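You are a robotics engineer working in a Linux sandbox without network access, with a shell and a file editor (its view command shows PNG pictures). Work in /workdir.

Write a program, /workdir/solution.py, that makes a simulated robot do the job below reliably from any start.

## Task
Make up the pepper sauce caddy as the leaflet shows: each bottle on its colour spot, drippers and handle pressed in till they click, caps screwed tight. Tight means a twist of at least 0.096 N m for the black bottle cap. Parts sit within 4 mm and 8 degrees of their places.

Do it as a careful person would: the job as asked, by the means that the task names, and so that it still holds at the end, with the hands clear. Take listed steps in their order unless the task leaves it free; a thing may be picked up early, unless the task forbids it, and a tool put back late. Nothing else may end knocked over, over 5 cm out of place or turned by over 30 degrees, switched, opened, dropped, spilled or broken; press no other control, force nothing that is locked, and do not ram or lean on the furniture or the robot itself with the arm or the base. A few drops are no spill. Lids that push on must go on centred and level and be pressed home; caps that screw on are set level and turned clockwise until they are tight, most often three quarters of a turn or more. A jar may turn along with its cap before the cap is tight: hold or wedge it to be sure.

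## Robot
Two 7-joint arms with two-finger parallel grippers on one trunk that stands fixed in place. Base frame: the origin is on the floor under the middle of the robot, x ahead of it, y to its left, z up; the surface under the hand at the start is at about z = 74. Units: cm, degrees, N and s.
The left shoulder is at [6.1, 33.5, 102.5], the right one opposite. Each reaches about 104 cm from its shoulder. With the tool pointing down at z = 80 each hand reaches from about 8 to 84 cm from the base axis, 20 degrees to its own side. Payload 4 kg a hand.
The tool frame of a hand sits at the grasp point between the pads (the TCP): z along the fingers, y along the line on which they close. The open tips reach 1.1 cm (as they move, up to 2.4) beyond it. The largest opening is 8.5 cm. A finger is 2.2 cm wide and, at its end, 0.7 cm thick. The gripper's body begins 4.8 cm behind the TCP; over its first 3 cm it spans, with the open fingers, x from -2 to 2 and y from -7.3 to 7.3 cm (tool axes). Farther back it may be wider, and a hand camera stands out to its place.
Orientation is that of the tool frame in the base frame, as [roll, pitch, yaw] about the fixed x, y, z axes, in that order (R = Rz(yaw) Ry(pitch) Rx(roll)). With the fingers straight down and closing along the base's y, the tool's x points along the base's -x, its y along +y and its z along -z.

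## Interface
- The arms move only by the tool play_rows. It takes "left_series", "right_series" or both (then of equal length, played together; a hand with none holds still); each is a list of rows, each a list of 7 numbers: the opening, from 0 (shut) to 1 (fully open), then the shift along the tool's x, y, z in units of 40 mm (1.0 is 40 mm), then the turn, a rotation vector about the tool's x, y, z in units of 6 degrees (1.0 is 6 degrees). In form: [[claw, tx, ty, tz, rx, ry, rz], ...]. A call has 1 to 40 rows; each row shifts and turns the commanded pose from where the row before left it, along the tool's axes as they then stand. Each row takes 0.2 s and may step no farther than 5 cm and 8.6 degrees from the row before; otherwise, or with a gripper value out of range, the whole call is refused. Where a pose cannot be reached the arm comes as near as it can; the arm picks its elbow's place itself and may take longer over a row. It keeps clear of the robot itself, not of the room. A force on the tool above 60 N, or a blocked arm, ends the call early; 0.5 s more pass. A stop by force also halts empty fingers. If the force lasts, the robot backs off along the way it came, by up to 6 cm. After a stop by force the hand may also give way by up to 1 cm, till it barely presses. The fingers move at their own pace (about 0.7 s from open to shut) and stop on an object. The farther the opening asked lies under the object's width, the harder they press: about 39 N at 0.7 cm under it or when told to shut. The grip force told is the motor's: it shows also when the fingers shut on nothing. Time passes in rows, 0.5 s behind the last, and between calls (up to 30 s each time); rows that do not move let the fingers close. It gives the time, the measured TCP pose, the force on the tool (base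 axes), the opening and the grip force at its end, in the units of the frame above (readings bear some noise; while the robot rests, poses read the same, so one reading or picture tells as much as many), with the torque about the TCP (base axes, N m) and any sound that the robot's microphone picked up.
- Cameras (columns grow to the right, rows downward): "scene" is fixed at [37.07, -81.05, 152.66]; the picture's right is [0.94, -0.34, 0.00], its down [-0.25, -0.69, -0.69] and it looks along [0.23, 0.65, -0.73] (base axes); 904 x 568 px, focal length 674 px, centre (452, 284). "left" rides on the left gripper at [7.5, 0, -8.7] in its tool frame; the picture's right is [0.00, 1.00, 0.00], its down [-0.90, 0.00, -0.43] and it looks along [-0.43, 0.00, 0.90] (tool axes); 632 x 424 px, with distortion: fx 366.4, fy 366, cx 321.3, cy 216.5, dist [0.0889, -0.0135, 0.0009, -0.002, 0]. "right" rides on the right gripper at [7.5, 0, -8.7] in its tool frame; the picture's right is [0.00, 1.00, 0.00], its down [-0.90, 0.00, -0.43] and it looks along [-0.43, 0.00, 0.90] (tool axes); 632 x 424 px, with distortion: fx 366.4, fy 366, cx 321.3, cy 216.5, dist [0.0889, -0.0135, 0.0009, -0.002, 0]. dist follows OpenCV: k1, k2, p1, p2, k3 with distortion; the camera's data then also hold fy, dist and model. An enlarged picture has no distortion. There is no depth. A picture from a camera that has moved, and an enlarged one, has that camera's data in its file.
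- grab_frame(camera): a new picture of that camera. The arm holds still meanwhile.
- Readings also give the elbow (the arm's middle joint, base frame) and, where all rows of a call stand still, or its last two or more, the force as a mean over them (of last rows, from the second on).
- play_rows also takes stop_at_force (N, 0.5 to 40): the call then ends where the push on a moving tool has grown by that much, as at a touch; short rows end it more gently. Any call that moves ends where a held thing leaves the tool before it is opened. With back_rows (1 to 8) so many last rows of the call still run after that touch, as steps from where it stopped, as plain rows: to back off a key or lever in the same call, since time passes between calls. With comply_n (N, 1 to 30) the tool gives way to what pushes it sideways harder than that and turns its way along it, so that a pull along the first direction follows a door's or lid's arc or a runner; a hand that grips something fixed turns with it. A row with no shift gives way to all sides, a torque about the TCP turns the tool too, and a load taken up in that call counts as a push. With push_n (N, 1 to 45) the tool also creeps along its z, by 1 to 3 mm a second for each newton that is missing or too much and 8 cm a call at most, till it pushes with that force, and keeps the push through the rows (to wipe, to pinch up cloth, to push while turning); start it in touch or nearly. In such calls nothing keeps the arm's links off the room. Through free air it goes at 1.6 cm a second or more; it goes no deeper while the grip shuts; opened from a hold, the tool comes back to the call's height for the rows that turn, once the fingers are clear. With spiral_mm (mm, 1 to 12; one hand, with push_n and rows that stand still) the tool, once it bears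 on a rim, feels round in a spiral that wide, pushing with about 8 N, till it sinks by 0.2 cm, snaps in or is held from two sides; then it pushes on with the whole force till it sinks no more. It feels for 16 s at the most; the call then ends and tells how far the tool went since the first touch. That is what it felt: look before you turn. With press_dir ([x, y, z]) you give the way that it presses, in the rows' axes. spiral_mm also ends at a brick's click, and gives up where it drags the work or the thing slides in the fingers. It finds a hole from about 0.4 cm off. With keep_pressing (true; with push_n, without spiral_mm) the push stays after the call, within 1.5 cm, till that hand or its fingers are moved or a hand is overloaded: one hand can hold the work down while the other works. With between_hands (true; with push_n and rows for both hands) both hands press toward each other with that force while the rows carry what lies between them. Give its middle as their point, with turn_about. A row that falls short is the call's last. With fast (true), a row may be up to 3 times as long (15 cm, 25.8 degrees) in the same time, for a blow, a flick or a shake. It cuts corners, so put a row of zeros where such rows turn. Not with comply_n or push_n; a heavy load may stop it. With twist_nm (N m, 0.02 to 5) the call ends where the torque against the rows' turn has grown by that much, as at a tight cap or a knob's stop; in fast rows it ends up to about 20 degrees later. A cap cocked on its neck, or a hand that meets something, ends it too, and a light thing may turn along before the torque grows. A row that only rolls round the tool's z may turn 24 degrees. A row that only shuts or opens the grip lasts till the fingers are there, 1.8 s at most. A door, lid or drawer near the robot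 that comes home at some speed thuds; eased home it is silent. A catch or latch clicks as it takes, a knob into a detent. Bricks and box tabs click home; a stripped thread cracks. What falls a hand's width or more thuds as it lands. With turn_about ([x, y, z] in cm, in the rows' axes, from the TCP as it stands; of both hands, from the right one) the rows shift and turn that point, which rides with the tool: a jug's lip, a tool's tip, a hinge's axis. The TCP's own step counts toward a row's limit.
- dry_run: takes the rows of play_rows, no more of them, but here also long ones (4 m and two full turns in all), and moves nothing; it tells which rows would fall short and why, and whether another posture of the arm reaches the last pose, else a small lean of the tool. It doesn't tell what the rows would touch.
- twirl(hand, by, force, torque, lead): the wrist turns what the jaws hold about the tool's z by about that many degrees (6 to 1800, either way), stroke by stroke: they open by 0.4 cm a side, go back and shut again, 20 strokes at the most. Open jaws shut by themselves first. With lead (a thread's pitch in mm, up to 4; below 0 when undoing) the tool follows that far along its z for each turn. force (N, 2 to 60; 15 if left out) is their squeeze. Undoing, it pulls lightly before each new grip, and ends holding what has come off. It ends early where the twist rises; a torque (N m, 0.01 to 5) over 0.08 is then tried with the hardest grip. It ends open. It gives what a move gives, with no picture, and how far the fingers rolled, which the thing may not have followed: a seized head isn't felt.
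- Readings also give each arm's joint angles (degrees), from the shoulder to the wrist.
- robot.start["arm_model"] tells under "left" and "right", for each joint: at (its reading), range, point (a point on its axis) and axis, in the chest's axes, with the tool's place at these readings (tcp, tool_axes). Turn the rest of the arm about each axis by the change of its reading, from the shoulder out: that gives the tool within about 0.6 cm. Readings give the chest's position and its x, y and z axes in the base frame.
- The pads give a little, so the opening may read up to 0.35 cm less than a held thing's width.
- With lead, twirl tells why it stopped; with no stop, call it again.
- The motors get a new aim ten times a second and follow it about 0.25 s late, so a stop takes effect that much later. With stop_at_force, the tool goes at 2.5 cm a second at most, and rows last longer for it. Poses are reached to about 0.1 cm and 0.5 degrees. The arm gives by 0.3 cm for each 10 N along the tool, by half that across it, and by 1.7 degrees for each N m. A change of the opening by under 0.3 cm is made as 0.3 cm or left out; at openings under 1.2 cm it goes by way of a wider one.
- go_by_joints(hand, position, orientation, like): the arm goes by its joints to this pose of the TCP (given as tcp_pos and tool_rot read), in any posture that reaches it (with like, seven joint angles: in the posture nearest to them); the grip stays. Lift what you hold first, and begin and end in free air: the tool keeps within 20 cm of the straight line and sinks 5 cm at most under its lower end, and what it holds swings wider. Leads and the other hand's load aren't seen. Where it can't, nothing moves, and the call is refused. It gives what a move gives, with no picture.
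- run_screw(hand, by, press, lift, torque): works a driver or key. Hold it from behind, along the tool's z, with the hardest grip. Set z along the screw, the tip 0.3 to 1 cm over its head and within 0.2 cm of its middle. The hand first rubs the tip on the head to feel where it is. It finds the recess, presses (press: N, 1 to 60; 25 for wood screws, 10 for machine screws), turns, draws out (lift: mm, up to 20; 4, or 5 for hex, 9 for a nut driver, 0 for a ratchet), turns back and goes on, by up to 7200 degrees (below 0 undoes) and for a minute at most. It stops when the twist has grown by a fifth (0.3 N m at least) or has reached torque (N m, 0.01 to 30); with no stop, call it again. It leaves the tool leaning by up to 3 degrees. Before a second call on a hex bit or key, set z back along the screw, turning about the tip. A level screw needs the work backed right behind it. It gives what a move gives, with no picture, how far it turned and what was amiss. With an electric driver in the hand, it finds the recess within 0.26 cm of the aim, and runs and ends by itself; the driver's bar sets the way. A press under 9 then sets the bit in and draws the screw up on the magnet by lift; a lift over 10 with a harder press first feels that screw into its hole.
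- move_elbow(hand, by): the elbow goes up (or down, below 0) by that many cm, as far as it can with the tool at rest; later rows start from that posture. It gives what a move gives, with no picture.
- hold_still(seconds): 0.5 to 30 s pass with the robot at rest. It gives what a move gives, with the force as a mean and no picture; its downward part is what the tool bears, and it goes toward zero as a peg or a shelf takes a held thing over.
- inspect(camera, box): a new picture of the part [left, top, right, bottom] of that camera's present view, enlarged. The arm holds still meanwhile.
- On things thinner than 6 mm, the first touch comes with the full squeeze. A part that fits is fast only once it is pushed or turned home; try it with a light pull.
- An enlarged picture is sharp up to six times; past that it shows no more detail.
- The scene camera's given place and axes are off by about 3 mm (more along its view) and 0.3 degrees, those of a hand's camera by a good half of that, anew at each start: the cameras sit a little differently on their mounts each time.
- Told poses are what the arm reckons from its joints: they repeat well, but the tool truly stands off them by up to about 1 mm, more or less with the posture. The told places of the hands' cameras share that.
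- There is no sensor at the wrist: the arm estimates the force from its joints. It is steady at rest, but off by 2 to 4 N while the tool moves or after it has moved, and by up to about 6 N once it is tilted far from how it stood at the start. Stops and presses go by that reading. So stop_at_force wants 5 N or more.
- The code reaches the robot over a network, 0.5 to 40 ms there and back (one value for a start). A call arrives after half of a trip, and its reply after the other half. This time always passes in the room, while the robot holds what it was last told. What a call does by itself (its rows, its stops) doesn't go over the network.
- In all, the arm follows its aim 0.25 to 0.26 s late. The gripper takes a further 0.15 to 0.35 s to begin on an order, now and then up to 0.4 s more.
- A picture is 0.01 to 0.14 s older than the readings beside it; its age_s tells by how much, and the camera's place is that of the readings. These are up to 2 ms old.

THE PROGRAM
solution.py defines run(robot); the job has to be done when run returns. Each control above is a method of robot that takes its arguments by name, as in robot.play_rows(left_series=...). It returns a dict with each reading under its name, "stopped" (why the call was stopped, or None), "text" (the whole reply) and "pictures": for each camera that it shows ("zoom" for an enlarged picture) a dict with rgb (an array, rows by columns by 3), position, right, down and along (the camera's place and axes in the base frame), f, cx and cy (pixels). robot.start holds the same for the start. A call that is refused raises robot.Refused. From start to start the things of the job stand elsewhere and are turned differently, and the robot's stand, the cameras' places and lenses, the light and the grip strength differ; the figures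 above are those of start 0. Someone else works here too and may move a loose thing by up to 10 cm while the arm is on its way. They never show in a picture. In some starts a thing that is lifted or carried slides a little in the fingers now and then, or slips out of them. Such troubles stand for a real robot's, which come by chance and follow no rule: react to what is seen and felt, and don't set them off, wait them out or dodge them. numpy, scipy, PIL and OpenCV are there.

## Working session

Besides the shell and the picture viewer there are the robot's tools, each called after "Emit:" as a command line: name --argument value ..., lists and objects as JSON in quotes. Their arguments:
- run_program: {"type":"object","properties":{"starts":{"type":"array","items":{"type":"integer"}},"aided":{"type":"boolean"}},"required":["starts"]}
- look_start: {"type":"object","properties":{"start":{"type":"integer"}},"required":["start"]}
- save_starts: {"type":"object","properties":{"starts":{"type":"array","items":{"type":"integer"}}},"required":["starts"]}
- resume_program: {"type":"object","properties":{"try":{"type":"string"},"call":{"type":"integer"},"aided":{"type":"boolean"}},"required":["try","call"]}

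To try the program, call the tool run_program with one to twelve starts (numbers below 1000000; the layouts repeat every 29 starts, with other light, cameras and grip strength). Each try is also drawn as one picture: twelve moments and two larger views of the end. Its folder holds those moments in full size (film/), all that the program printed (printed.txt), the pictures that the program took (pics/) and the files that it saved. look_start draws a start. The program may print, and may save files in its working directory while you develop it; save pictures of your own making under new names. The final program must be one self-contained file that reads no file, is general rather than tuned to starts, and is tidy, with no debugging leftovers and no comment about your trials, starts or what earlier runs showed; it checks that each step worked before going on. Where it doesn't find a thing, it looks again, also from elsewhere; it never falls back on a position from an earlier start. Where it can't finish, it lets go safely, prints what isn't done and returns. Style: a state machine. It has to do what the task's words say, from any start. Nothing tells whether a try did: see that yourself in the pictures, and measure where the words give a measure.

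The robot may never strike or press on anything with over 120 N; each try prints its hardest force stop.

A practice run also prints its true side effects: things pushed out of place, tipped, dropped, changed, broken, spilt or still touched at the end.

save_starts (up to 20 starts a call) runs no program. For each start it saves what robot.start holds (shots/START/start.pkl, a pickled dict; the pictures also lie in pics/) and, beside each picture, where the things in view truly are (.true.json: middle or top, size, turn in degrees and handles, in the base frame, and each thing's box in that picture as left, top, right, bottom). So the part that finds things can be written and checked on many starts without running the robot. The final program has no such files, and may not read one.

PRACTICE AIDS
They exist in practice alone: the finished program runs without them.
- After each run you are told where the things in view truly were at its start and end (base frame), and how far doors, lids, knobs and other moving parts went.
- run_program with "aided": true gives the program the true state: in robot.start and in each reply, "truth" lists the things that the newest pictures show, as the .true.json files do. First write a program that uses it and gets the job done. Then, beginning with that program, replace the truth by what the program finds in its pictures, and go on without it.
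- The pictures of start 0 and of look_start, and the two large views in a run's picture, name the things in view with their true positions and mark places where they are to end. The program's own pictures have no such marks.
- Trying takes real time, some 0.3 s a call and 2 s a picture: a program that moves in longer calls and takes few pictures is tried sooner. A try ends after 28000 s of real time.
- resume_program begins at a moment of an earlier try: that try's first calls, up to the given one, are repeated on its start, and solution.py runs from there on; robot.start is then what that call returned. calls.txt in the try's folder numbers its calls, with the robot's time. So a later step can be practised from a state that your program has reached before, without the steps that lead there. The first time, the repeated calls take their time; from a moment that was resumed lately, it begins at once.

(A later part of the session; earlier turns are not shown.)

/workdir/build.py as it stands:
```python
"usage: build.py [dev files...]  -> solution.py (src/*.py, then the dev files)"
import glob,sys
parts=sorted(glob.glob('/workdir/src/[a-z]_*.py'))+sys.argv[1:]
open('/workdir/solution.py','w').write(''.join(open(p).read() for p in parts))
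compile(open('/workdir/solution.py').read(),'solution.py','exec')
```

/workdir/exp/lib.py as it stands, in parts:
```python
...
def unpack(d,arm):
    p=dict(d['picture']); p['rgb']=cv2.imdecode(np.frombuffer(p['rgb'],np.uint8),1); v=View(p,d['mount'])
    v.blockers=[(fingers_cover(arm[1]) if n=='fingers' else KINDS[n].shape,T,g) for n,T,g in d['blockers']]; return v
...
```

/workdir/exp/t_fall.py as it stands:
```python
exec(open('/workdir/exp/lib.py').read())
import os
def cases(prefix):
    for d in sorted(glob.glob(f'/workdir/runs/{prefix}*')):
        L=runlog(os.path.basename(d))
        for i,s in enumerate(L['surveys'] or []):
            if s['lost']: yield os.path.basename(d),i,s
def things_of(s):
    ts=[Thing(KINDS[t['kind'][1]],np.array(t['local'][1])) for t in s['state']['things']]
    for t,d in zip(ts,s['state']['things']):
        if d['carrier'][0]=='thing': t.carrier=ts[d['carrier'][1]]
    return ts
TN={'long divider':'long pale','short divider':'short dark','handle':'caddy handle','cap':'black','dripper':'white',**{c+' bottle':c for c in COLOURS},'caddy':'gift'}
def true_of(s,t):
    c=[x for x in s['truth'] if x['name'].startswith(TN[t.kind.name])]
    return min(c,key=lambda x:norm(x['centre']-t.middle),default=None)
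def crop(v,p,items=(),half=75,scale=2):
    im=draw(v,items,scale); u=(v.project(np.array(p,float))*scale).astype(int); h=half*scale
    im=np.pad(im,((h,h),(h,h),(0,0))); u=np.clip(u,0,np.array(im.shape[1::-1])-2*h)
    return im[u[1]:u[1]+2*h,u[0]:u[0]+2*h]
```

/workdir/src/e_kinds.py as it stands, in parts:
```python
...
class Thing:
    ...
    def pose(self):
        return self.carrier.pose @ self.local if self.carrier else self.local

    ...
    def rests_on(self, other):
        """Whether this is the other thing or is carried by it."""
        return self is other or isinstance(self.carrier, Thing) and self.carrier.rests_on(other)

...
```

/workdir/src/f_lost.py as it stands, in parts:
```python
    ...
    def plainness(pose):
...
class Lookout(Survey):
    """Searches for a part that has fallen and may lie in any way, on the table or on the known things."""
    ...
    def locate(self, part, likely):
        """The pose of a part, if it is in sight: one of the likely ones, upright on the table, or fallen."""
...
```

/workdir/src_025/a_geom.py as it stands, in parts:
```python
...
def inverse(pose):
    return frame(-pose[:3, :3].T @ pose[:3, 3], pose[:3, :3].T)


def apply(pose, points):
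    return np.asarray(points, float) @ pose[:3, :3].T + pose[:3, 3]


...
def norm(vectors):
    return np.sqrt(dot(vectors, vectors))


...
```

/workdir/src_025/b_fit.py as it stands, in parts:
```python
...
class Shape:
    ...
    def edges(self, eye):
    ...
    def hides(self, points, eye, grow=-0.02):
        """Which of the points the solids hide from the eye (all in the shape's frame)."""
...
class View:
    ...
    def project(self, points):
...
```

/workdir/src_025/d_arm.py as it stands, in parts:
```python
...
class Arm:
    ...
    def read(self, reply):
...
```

```bash
cd /workdir; awk 'length>120{print FILENAME": "FNR}' src/*.py; python3 build.py; timeout 550 python3 exp/fake.py 0 2>&1 | tail -15; cat exp/dev.py
```

```text
0 cad:l0/0.0/0.0->[ 42. -10.] lon:l0/0.6/0.4 sho:l0/0.1/2.2 bro:l12/0.3/0.0 gre:l0/0.0/0.0 yel:l0/0.0/0.0 red:l0/0.0/0.0 dri:r0/0.0/0.0 dri:r0/0.0/0.1 dri:r10/0.2/0.0 dri:r10/0.3/0.0 cap:r0/0.0/0.0 cap:r0/0.2/0.0 cap:r0/0.0/0.0 cap:r0/0.3/0.0 han:l20/1.3/0.0 rows 487s cpu 6


# ---------------- development logging only ----------------
import pickle, traceback, time
np.set_printoptions(precision=2, suppress=True, linewidth=200)
_L = dict(calls=0, clock=0, truth=[], fits=[], job=None, seen=set(), states=[])
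_F = []
def log(*a):
    if not _F: _F.append(open("log.txt", "w"))
    print(f"[{_L['calls']} {_L['clock']:.0f}s]", *a, file=_F[0], flush=True)
_STD = ("clock", "left_", "right_", "chest", "left joints", "right joints")
_read = Arm.read
def _rd(self, reply):
    _read(self, reply); self.force = np.array(reply[self.side + "_ft_force"])
Arm.read = _rd
_call = Arm.call
def call(self, control, **k):
    _L["calls"] += 1
    r = _call(self, control, **k)
    _L["clock"] = r.get("clock", _L["clock"])
    _L["g"] = r.get(self.side + "_grasp_force", _L.get("g"))
    if "truth" in r: _L["truth"] = r["truth"]
    if _L["state"] == "tighten": _L.setdefault("tz", []).append(self.twist)
    if control == "dry_run":
        if "short" in r["text"]: log("    dry_run", r["text"][:300])
    elif control not in ("inspect", "grab_frame"):
        extra = [l for l in r["text"].split("\n") if not l.startswith(_STD)]
        opts = {a: b for a, b in k.items() if "series" not in a and a not in ("hand", "press_dir", "position", "orientation", "like")}
        extra = [l for l in extra if not l.startswith("stopped in")]
        if extra or r["stopped"] or control != "play_rows" or ("push_n" in opts and _L["state"] != "tighten"):
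            off = self.pose[:3, 3] - self.aim[:3, 3]
            log("    ", control, opts, "off", off, "F", self.force, "T", np.array(r[self.side + "_ft_torque"]), "w", self.width, "|", r["stopped"], "|", " / ".join(extra)[:400])
    return r
Arm.call = call
_NAMES = {id(k.shape): k.name for k in [CADDY, RACK, STRIP, LEAFLET, LONG, SHORT, HANDLE, DRIPPER, CAP, *BOTTLES.values()]}
_View_init = View.__init__
def _vi(self, picture, mount=np.eye(4)):
    _View_init(self, picture, mount); self.picture, self.mount = picture, mount
View.__init__ = _vi
def _pack(v):
    p = dict(v.picture); p["rgb"] = cv2.imencode(".png", p["rgb"])[1].tobytes()
    return dict(picture=p, mount=v.mount, blockers=[(_NAMES.get(id(s), "fingers"), T, g) for s, T, g in v.blockers])
_look = Arm.look
def look(self, points=None):
    v = _look(self, points); v.arm = (self.pose, self.width); _L["view"] = v; return v
Arm.look = look
def _true_of(pose):
    best = None
    for t in _L["truth"]:
        d = np.array([t["centre"][0], t["centre"][1], t["foot_top_z"][0]]) - pose[:3, 3]
        if best is None or norm(d) < norm(best[0]): best = (d, t)
    return "" if best is None else f"true {best[1]['name'][:9]} d{best[0]} yaw{wrap(best[1]['yaw'] - heading(pose), 90):.0f} tilt{best[1]['tilt']}"
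def _true_mid(thing):
    t = min(_L["truth"], key=lambda t: norm(t["centre"] - thing.middle), default=None)
    return "" if t is None else f"true {t['name'][:9]} d{t['centre'] - thing.middle} tilt{t['tilt']}"
def _six(d): return np.concatenate([d[:3, 3], rotation_vector(d)])
def _keep(tag, thing, before, after, support):
    v = _L["view"]
    _L["fits"].append(dict(tag=tag, call=_L["calls"], state=_L["state"], kind=thing.kind.name, before=before, after=after, support=support, view=_pack(v), arm=v.arm, truth=_L["truth"]))
_sight = Job.sight
def sight(self, thing, *a, **k):
    before = thing.pose; r = _sight(self, thing, *a, **k)
    log(f"   #{len(_L['fits'])} see {thing.kind.name} sup {r[0]:.2f}", _six(inverse(before) @ r[1]), _true_of(r[1]))
    _keep("see", thing, before, r[1], r[0]); return r
Job.sight = sight
_sl = Job.sight_load
def sight_load(self, *a, **k):
    part = self.arm.held; before = part.local; r = _sl(self, *a, **k); T = self.arm.pose
    d = np.concatenate([r[1][:3, 3] - before[:3, 3], rotation_vector(r[1] @ inverse(before))])
    log(f"   #{len(_L['fits'])} load {part.kind.name} sup {r[0]:.2f}", d, _true_of(T @ r[1]))
    _keep("load", part, T @ before, T @ r[1], r[0]); return r
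Job.sight_load = sight_load
ONLY = None; SIDE_LOOK = False
class _Stop(Exception): pass
_locate = Lookout.locate
def locate(self, part, likely):
    rates = []; r0 = self.rate
    def rate(*a):
        r = r0(*a); rates.append(r); return r
    self.rate = rate; p = _locate(self, part, likely)
    log("    locate", " ".join(f"{s:.2f}" for s, _ in rates)); return p
Lookout.locate = locate
_Survey_init = Survey.__init__
def _si(self, views):
    _L.setdefault("surveys", []).append(dict(views=[(_pack(v), getattr(v, "arm", (None, 8.5))) for v in views], truth=_L["truth"], state=_snapshot(_L["job"]),
        lost=[_L["job"].things.index(t) for t in _L["job"].lost], call=_L["calls"]))
    _Survey_init(self, views)
Survey.__init__ = _si
def _wrap_state(name):
    f = getattr(Job, name)
    def g(self, *a):
        _L["state"] = name; c0 = _L["calls"]
        if name == "plan": _L["states"].append((c0, _snapshot(self)))
        if name == "recover": log("TROUBLE", *a, "" if isinstance(a[0], Trouble) else "\n" + "".join(traceback.format_exception(a[0])))
        if name == "tighten":
            b = self.step.base.pose; g = lambda n: min([t for t in _L["truth"] if n in t["name"]] or [dict(yaw=0, centre=[0, 0, 0])], key=lambda t: norm(t["centre"][:2] - b[:2, 3]))
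            log(f"before caddy {g('gift')['yaw']} bottle-caddy {wrap(g('sauce')['yaw'] - g('gift')['yaw'], 90)} cap-bottle {wrap(g('cap')['yaw'] - g('sauce')['yaw'])}")
        r = f(self, *a)
        note = ""
        if name == "survey" and ONLY: self.steps = [s for s in self.steps if ONLY(s)]
        if name == "search": note = "; ".join(f"found {t.kind.name} at {t.middle} up {t.pose[2, :3]} " + _true_mid(t) for t in self.lost)
        if name == "tighten":
            b = self.step.base.pose; g = lambda n: min([t for t in _L["truth"] if n in t["name"]] or [dict(yaw=0, centre=[0, 0, 0])], key=lambda t: norm(t["centre"][:2] - b[:2, 3]))
            note = f"caddy {g('gift')['yaw']} bottle-caddy {wrap(g('sauce')['yaw'] - g('gift')['yaw'], 90)} cap-bottle {wrap(g('cap')['yaw'] - g('sauce')['yaw'])} z {g('cap')['centre'][2]} tz {_L.pop('tz', [])}"
        if name == "plan" and self.steps and self.grasp:
            note = f"== {self.step.name}: {self.grasp.arm.side} lean {lean(self.step.part.pose @ self.grasp.grip):.0f} at {self.step.part.pose[:2, 3]}" + ("" if self.step.base else f" -> {self.seat[:3, 3]} up {self.seat[2, :3]} lean {lean(self.seat @ self.grasp.grip):.0f}")
        if name in ("enter", "lower", "press", "set_down") and self.steps and self.arm.held:
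            note = f"left {_six(inverse(self.seat_pose()) @ self.step.part.pose)} misses {self.step.misses}"
        if name == "take": note = f"w {self.arm.width} g {_L.get('g')} F {self.arm.force}"
        if note or name in ("survey", "finish"): log(name, note)
        return r
    g.__name__ = name
    setattr(Job, name, g)
for _n in [n for n in "survey plan approach take carry aim enter lower set_down miss press push_home screw run_down tighten back_off release check finish recover search lift_clear give_up drag resume".split() if hasattr(Job, n)]: _wrap_state(_n)
_KINDS = {k.name: k for k in [CADDY, RACK, STRIP, LEAFLET, LONG, SHORT, HANDLE, DRIPPER, CAP, *BOTTLES.values()]}
class _P(pickle.Pickler):
    def persistent_id(self, o):
        if isinstance(o, Kind): return ("kind", o.name)
        if isinstance(o, Arm): return ("arm", o.side)
        if isinstance(o, type) and o.__name__ in ("Thing", "Step", "Grasp"): return ("class", o.__name__)
def _snapshot(job):
    idx = {id(t): i for i, t in enumerate(job.things)}
    conv = lambda v: ("thing", idx[id(v)]) if isinstance(v, Thing) else ("kind", v.name) if isinstance(v, Kind) else ("plain", None) if isinstance(v, Rest) else ("arm", v.side) if isinstance(v, Arm) else ("array", v.tolist()) if isinstance(v, np.ndarray) else ("plain", v)
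    return dict(things=[{a: conv(b) for a, b in vars(t).items()} for t in job.things], steps=[{a: conv(b) for a, b in vars(s).items()} for s in job.steps],
                arm=job.arm.side, arms={a.side: (a.camera.tolist(), a.mount.tolist()) for a in job.arms})
_L["state"] = ""
def run(robot):
    job = _L["job"] = Job(robot); t0 = time.time()
    try:
        job.run()
    except Exception:
        log(traceback.format_exc()); print(traceback.format_exc()[-600:])
    finally:
        log("END real", round(time.time() - t0), "left", len(job.steps))
        pickle.dump(dict(surveys=_L.get("surveys"), fits=_L["fits"], states=_L["states"]), open("log.pkl", "wb"))
```

```bash
cd /workdir; cat exp/t_fall2.py | head -40; cat sm.py; ls runs | tail -25; df -h /workdir | tail -1
```

```text
exec(open('/workdir/exp/t_fall.py').read())
import time
FIX={'start87':nudge([0.13,0.1,0.63,-0.02,-0.01,-0.03])}
ENDS={'022_start71':dict(centre=np.array([56.6,32.2,75.6]),tilt=125)}
for spec in sys.argv[1:]:
  pre,_,idx=spec.partition(':')
  for n,(r,i,s) in enumerate(cases(pre)):
    if idx and str(n) not in idx.split(','): continue
    ts=things_of(s); t=ts[s['lost'][-1]]; tr=true_of(s,t) or ENDS.get(r)
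    if tr is None: continue
    if r.endswith('start87'):
        for v in s['views']:
            if abs(v[0]['mount'][1,3]-.38)<.02: v[0]['mount']=FIX['start87']
    t0=time.time(); views=[unpack(*v) for v in s['views']]
    L=Lookout(views,[x for x in ts if not x.rests_on(t) and x.carrier is not None or x.carrier is None and x is not t],'dark wood' if t.kind is SHORT else 'solid')
    rates=[]; r0=L.rate
    def rate(*a):
        x=r0(*a); rates.append(x); return x
    L.rate=rate
    rack=[x for x in ts if x.kind is RACK][0]
    p=L.locate(t,[rack.pose@IN_RACK[t.kind]@shift(z=1)@turn(x=a)@shift(z=-1) for a in ((0,-7,7) if t.kind is HANDLE else (0,))] if t.kind in IN_RACK else []) if t.kind.rests else L.find(t.kind)
    err=lambda p:norm(apply(p,t.kind.middle)-tr['centre'])
    print(r,n,t.kind.name,f"{time.time()-t0:.0f}s tilt {tr['tilt']} ->",'none' if p is None else f"{err(p):.2f} t{np.degrees(np.arccos(p[2,2])):.0f}",f"first {[(round(float(x[0]),2),round(float(err(x[1])),1)) for x in rates[:1]]} right {max([x[0] for x in rates if err(x[1])<=.6],default=0):.2f}",'wrong',f"{max([x[0] for x in rates if err(x[1])>1],default=0):.2f}",flush=True)
    if p is not None and t.kind in DIVIDERS:
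        pickle.dump((t.kind.name,p,s['views']),open(f'/workdir/tmp/div_{r}_{n}.pkl','wb'))
"compact per-step summary of runs: sm.py prefix"
import sys,glob,re
for d in sorted(glob.glob(f'runs/{sys.argv[1]}*'),key=lambda s:(s[:8],int(s.split('start')[1].split('_')[0]))):
    out=[]; t=open(d+'/log.txt').read()
    for blk in re.split(r'\n(?=\[\d+ \d+s\] plan ==)',t)[1:]:
        m=re.match(r'.*plan == (\w+)(?: of the)? ?(\w*).*?: (\w)\w+ lean (\d+)',blk)
        sup=[float(x) for x in re.findall(r'sup (\d\.\d+)',blk)]
        ent=len(re.findall(r'\] enter left',blk)); rolled=re.findall(r'rolled: ([\d]+)',blk); pushes=len(re.findall('push_n',blk))
        s=f"{m[1][:3]}{m[3]}{m[4] if m[4]!='0' else ''}"+(f" x{ent}" if ent>1 else '')+(f" s{min(sup):.2f}".replace('0.','.') if sup and min(sup)<.55 else '')+(f" r{'+'.join(rolled)}" if rolled else '')+(f" p{pushes}" if pushes>1 else '')
        for tr in re.findall(r'TROUBLE (.*)',blk): s+=f" [{tr[:48]}]"
        out.append(s)
    print(d[5:],'|'.join(out),re.findall(r'END.*',t))
025_start155
025_start156
025_start157
025_start158
025_start159
026_start146
026_start174
026_start175
026_start177
026_start178
026_start179
026_start180
026_start181
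026_start183
026_start185
026_start186
026_start188
027_start175
027_start203
027_start205
027_start206
027_start210
027_start211
027_start213
027_start216
/dev/vda        252G  7.6G   74G  10% /
```

```bash
cd /workdir; timeout 500 python3 exp/t_fall2.py 027_start203 2>&1 | tail; rm -rf src_028; cp -r src src_028; python3 build.py exp/dev.py; wc -l solution.py
```

```text
    x=r0(*a); rates.append(x); return x
  File "/workdir/src/f_lost.py", line 171, in rate
    return score * self.cover(kind, found) * self.nearness(middle[:3, 3], near), found
                   ~~~~~~~~~~^^^^^^^^^^^^^
  File "/workdir/src/f_lost.py", line 94, in cover
    showing.extend(plainness[behind][norm(view.project(points[behind])[:, None] - own).min(1) > 3.5])
                                     ~~~~~~~~~~~~~~~~~~~~~~~~~~~~~~~~~~~~~~~~~~~~~~~~~~~~~^^^
    return umr_minimum(a, axis, None, out, keepdims, initial, where)
ValueError: zero-size array to reduction operation minimum which has no identity
2354 solution.py
```

```bash
cd /workdir; cat exp/t_fall.py | head -50; grep -n -B3 -A25 "TROUBLE" runs/027_start203/log.txt | cut -c1-260 | head -80
```

```text
exec(open('/workdir/exp/lib.py').read())
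import os
def cases(prefix):
    for d in sorted(glob.glob(f'/workdir/runs/{prefix}*')):
        L=runlog(os.path.basename(d))
        for i,s in enumerate(L['surveys'] or []):
            if s['lost']: yield os.path.basename(d),i,s
def things_of(s):
    ts=[Thing(KINDS[t['kind'][1]],np.array(t['local'][1])) for t in s['state']['things']]
    for t,d in zip(ts,s['state']['things']):
        if d['carrier'][0]=='thing': t.carrier=ts[d['carrier'][1]]
    return ts
TN={'long divider':'long pale','short divider':'short dark','handle':'caddy handle','cap':'black','dripper':'white',**{c+' bottle':c for c in COLOURS},'caddy':'gift'}
def true_of(s,t):
    c=[x for x in s['truth'] if x['name'].startswith(TN[t.kind.name])]
    return min(c,key=lambda x:norm(x['centre']-t.middle),default=None)
def crop(v,p,items=(),half=75,scale=2):
    im=draw(v,items,scale); u=(v.project(np.array(p,float))*scale).astype(int); h=half*scale
    im=np.pad(im,((h,h),(h,h),(0,0))); u=np.clip(u,0,np.array(im.shape[1::-1])-2*h)
    return im[u[1]:u[1]+2*h,u[0]:u[0]+2*h]
46-[131 201s] plan == yellow bottle: left lean 0 at [60.75 28.76]
47-[134 205s]    #23 see yellow bottle sup 0.69 [-0.04 -0.17 -0.01  0.   -0.    0.25] true yellow sa d[-0.07  0.01  0.01] yaw-0 tilt0
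48-[138 212s]      play_rows {} off [0.04 0.03 0.13] F [-0.7 -0.1 -0.9] T [0.07 0.03 0.  ] w 1.13 | stopped in row 5 (left hand): the held thing left the tool; the commanded pose is now the measured one | 
49:[138 212s] TROUBLE the yellow bottle slipped out of the fingers 
50-[152 237s] Traceback (most recent call last):
51-  File "solution.py", line 2340, in run
52-    job.run()
53-    ~~~~~~~^^
54-  File "solution.py", line 1567, in run
55-    state = state()
56-  File "solution.py", line 2308, in g
57-    r = f(self, *a)
58-  File "solution.py", line 2140, in search
59-    self.relocate(lost, Lookout(views, known, "dark wood" if lost.kind is SHORT else "solid"))
60-    ~~~~~~~~~~~~~^^^^^^^^^^^^^^^^^^^^^^^^^^^^^^^^^^^^^^^^^^^^^^^^^^^^^^^^^^^^^^^^^^^^^^^^^^^^^
61-  File "solution.py", line 2150, in relocate
62-    pose = lookout.locate(lost, [home[1] for home in homes]) if kind.rests else lookout.find(kind)
63-           ~~~~~~~~~~~~~~^^^^^^^^^^^^^^^^^^^^^^^^^^^^^^^^^^^
64-  File "solution.py", line 2290, in locate
65-    self.rate = rate; p = _locate(self, part, likely)
66-                          ~~~~~~~^^^^^^^^^^^^^^^^^^^^
67-  File "solution.py", line 1232, in locate
68-    fallen += [self.rate(kind, best_of(fallen) @ change, near, [0.2, 0.2, 0.15, 4, 4, 3])
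69-               ~~~~~~~~~^^^^^^^^^^^^^^^^^^^^^^^^^^^^^^^^^^^^^^^^^^^^^^^^^^^^^^^^^^^^^^^^^
70-  File "solution.py", line 2289, in rate
71-    r = r0(*a); rates.append(r); return r
72-  File "solution.py", line 1220, in rate
73-    edges, look = self.match(kind, found, np.zeros((1, 3)))[:, 0]
74-                  ~~~~~~~~~~^^^^^^^^^^^^^^^^^^^^^^^^^^^^^^^
```

```bash
cd /workdir; cat > exp/t_203.py <<'EOF'
exec(open('/workdir/exp/t_fall.py').read())
for r,i,s in cases('027_start203'):
    ts=things_of(s); t=ts[s['lost'][-1]]; tr=true_of(s,t)
    print(t.kind.name,t.middle,tr['centre'],tr['tilt'])
    views=[unpack(*v) for v in s['views']]
    print([v.eye for v in views])
    L=Lookout(views,[x for x in ts if not x.rests_on(t) and x.carrier is not None or x.carrier is None and x is not t],'solid')
    r0=L.rate
    def rate(kind,pose,*a):
        try:
            x=r0(kind,pose,*a); print(apply(pose,kind.middle),pose[2,2].round(2),'->',apply(x[1],kind.middle),round(x[0],3)); return x
        except Exception as e:
            print('EXC',pose,e)
            for v in views:
                eye=apply(inverse(pose),v.eye); own=kind.shape.edges(eye)[0]; print(eye,len(own),kind.shape.hides(own,eye).sum())
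            return 0,pose
    L.rate=rate
    print(L.locate(t,[]))
EOF
timeout 500 python3 exp/t_203.py
```

```text
yellow bottle [60.83 28.61 82.72] [61.0, 28.7, 79.6] 0
[array([ 61.27,  26.92, 110.35]), array([ 57.43,  47.93, 104.53]), array([ 51.02,  11.61, 104.61]), array([ 70.81,  45.59, 104.58])]
[61.07 28.76 79.6 ] 1.0 -> [61.07 28.76 79.6 ] 0.228
[60.82 28.77 79.6 ] 1.0 -> [61.07 28.75 79.48] 0.247
[60.94 28.69 79.6 ] 1.0 -> [61.07 28.75 79.48] 0.241
[60.85 28.84 79.6 ] 1.0 -> [61.07 28.75 79.48] 0.24
[60.91 28.94 79.6 ] 1.0 -> [61.07 28.75 79.48] 0.251
[60.77 28.78 79.6 ] 1.0 -> [61.07 28.75 79.48] 0.247
[60.95 28.6  79.6 ] 1.0 -> [60.92 28.71 79.47] 0.175
[60.7  28.67 79.6 ] 1.0 -> [61.07 28.75 79.48] 0.243
[61.13 28.58 79.6 ] 1.0 -> [60.94 28.6  79.47] 0.182
[60.77 28.84 79.6 ] 1.0 -> [61.07 28.75 79.48] 0.241
[61.02 28.33 79.6 ] 1.0 -> [60.96 28.62 79.47] 0.191
[60.65 28.92 79.6 ] 1.0 -> [61.07 28.75 79.48] 0.247
[61.02 28.97 79.6 ] 1.0 -> [60.91 28.73 79.47] 0.173
[60.59 28.64 79.6 ] 1.0 -> [61.07 28.75 79.48] 0.248
[61.38 28.48 79.6 ] 1.0 -> [60.97 28.64 79.47] 0.186
[61.26 29.03 79.6 ] 1.0 -> [60.93 28.57 79.48] 0.184
[61.1  28.54 79.6 ] 1.0 -> [61.31 28.51 79.46] 0.095
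[61.07 28.75 79.48] 1.0 -> [61.07 28.75 79.48] 0.249
EXC [[-0.96 -0.28  0.   61.04]
 [-0.28  0.96  0.01 28.7 ]
 [-0.01  0.01 -1.   85.08]
 [ 0.    0.    0.    1.  ]] zero-size array to reduction operation minimum which has no identity
[  0.13  -1.6  -25.28] 605 605
[ -2.07  19.6  -19.31] 605 349
[ 14.32 -13.43 -19.71] 605 366
[-14.25  13.58 -19.32] 605 361
[61.07 28.75 79.48] 1.0 -> [60.94 28.59 79.47] 0.185
[61.07 28.75 79.48] 1.0 -> [60.91 28.72 79.47] 0.174
[[ 0.96 -0.28 -0.   61.07]
 [ 0.28  0.96 -0.   28.76]
 [ 0.    0.    1.   74.  ]
 [ 0.    0.    0.    1.  ]]
```

```bash
cd /workdir; python3 - <<'EOF'
p='src/f_lost.py'; s=open(p).read()
old="""            showing.extend(plainness[behind][norm(view.project(points[behind])[:, None] - own).min(1) > 3.5])
"""
new="""            showing.extend(plainness[behind][(norm(view.project(points[behind])[:, None] - own) > 3.5).all(1)])
"""
assert old in s; open(p,'w').write(s.replace(old,new))
EOF
python3 build.py; timeout 550 python3 exp/t_fall2.py 027 026 2>&1 | tail -30
```

```text
027_start175 0 short divider 21s tilt 9 -> 0.18 t10 first [(0.02, 0.3)] right 0.06 wrong 0.03
027_start175 1 short divider 18s tilt 9 -> 0.18 t7 first [(0.07, 0.2)] right 0.07 wrong 0.05
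027_start203 2 yellow bottle 21s tilt 0 -> 0.09 t0 first [(0.23, 0.1)] right 0.25 wrong 0.00
027_start206 3 dripper 7s tilt 90 -> 0.17 t180 first [(0.09, 0.1)] right 0.16 wrong 0.00
027_start206 4 cap 8s tilt 0 -> 0.22 t0 first [(0.24, 0.2)] right 0.35 wrong 0.00
027_start213 5 cap 8s tilt 0 -> 0.31 t0 first [(0.35, 0.3)] right 0.43 wrong 0.00
026_start146 0 dripper 8s tilt 0 -> 0.09 t0 first [(0.32, 0.1)] right 0.37 wrong 0.00
026_start146 1 caddy 2s tilt 0 -> 0.08 t0 first [] right 0.00 wrong 0.00
026_start175 2 caddy 1s tilt 0 -> 0.15 t0 first [] right 0.00 wrong 0.00
026_start175 3 caddy 2s tilt 0 -> 0.12 t0 first [] right 0.00 wrong 0.00
026_start177 4 dripper 8s tilt 90 -> 0.13 t161 first [(0.12, 0.1)] right 0.17 wrong 0.00
026_start179 5 dripper 7s tilt 57 -> 0.04 t158 first [(0.16, 0.1)] right 0.28 wrong 0.00
026_start179 6 cap 8s tilt 0 -> 0.10 t0 first [(0.38, 0.1)] right 0.40 wrong 0.00
026_start179 7 caddy 1s tilt 0 -> 0.13 t0 first [] right 0.00 wrong 0.00
026_start181 8 dripper 8s tilt 0 -> 0.16 t0 first [(0.29, 0.2)] right 0.33 wrong 0.00
026_start181 9 caddy 1s tilt 0 -> 0.22 t0 first [] right 0.00 wrong 0.00
026_start183 10 dripper 8s tilt 0 -> 17.01 t0 first [(0.31, 17.0)] right 0.00 wrong 0.37
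```

```bash
cd /workdir; rm -rf src_028; cp -r src src_028; python3 build.py exp/dev.py
```

```text
(no output)
```

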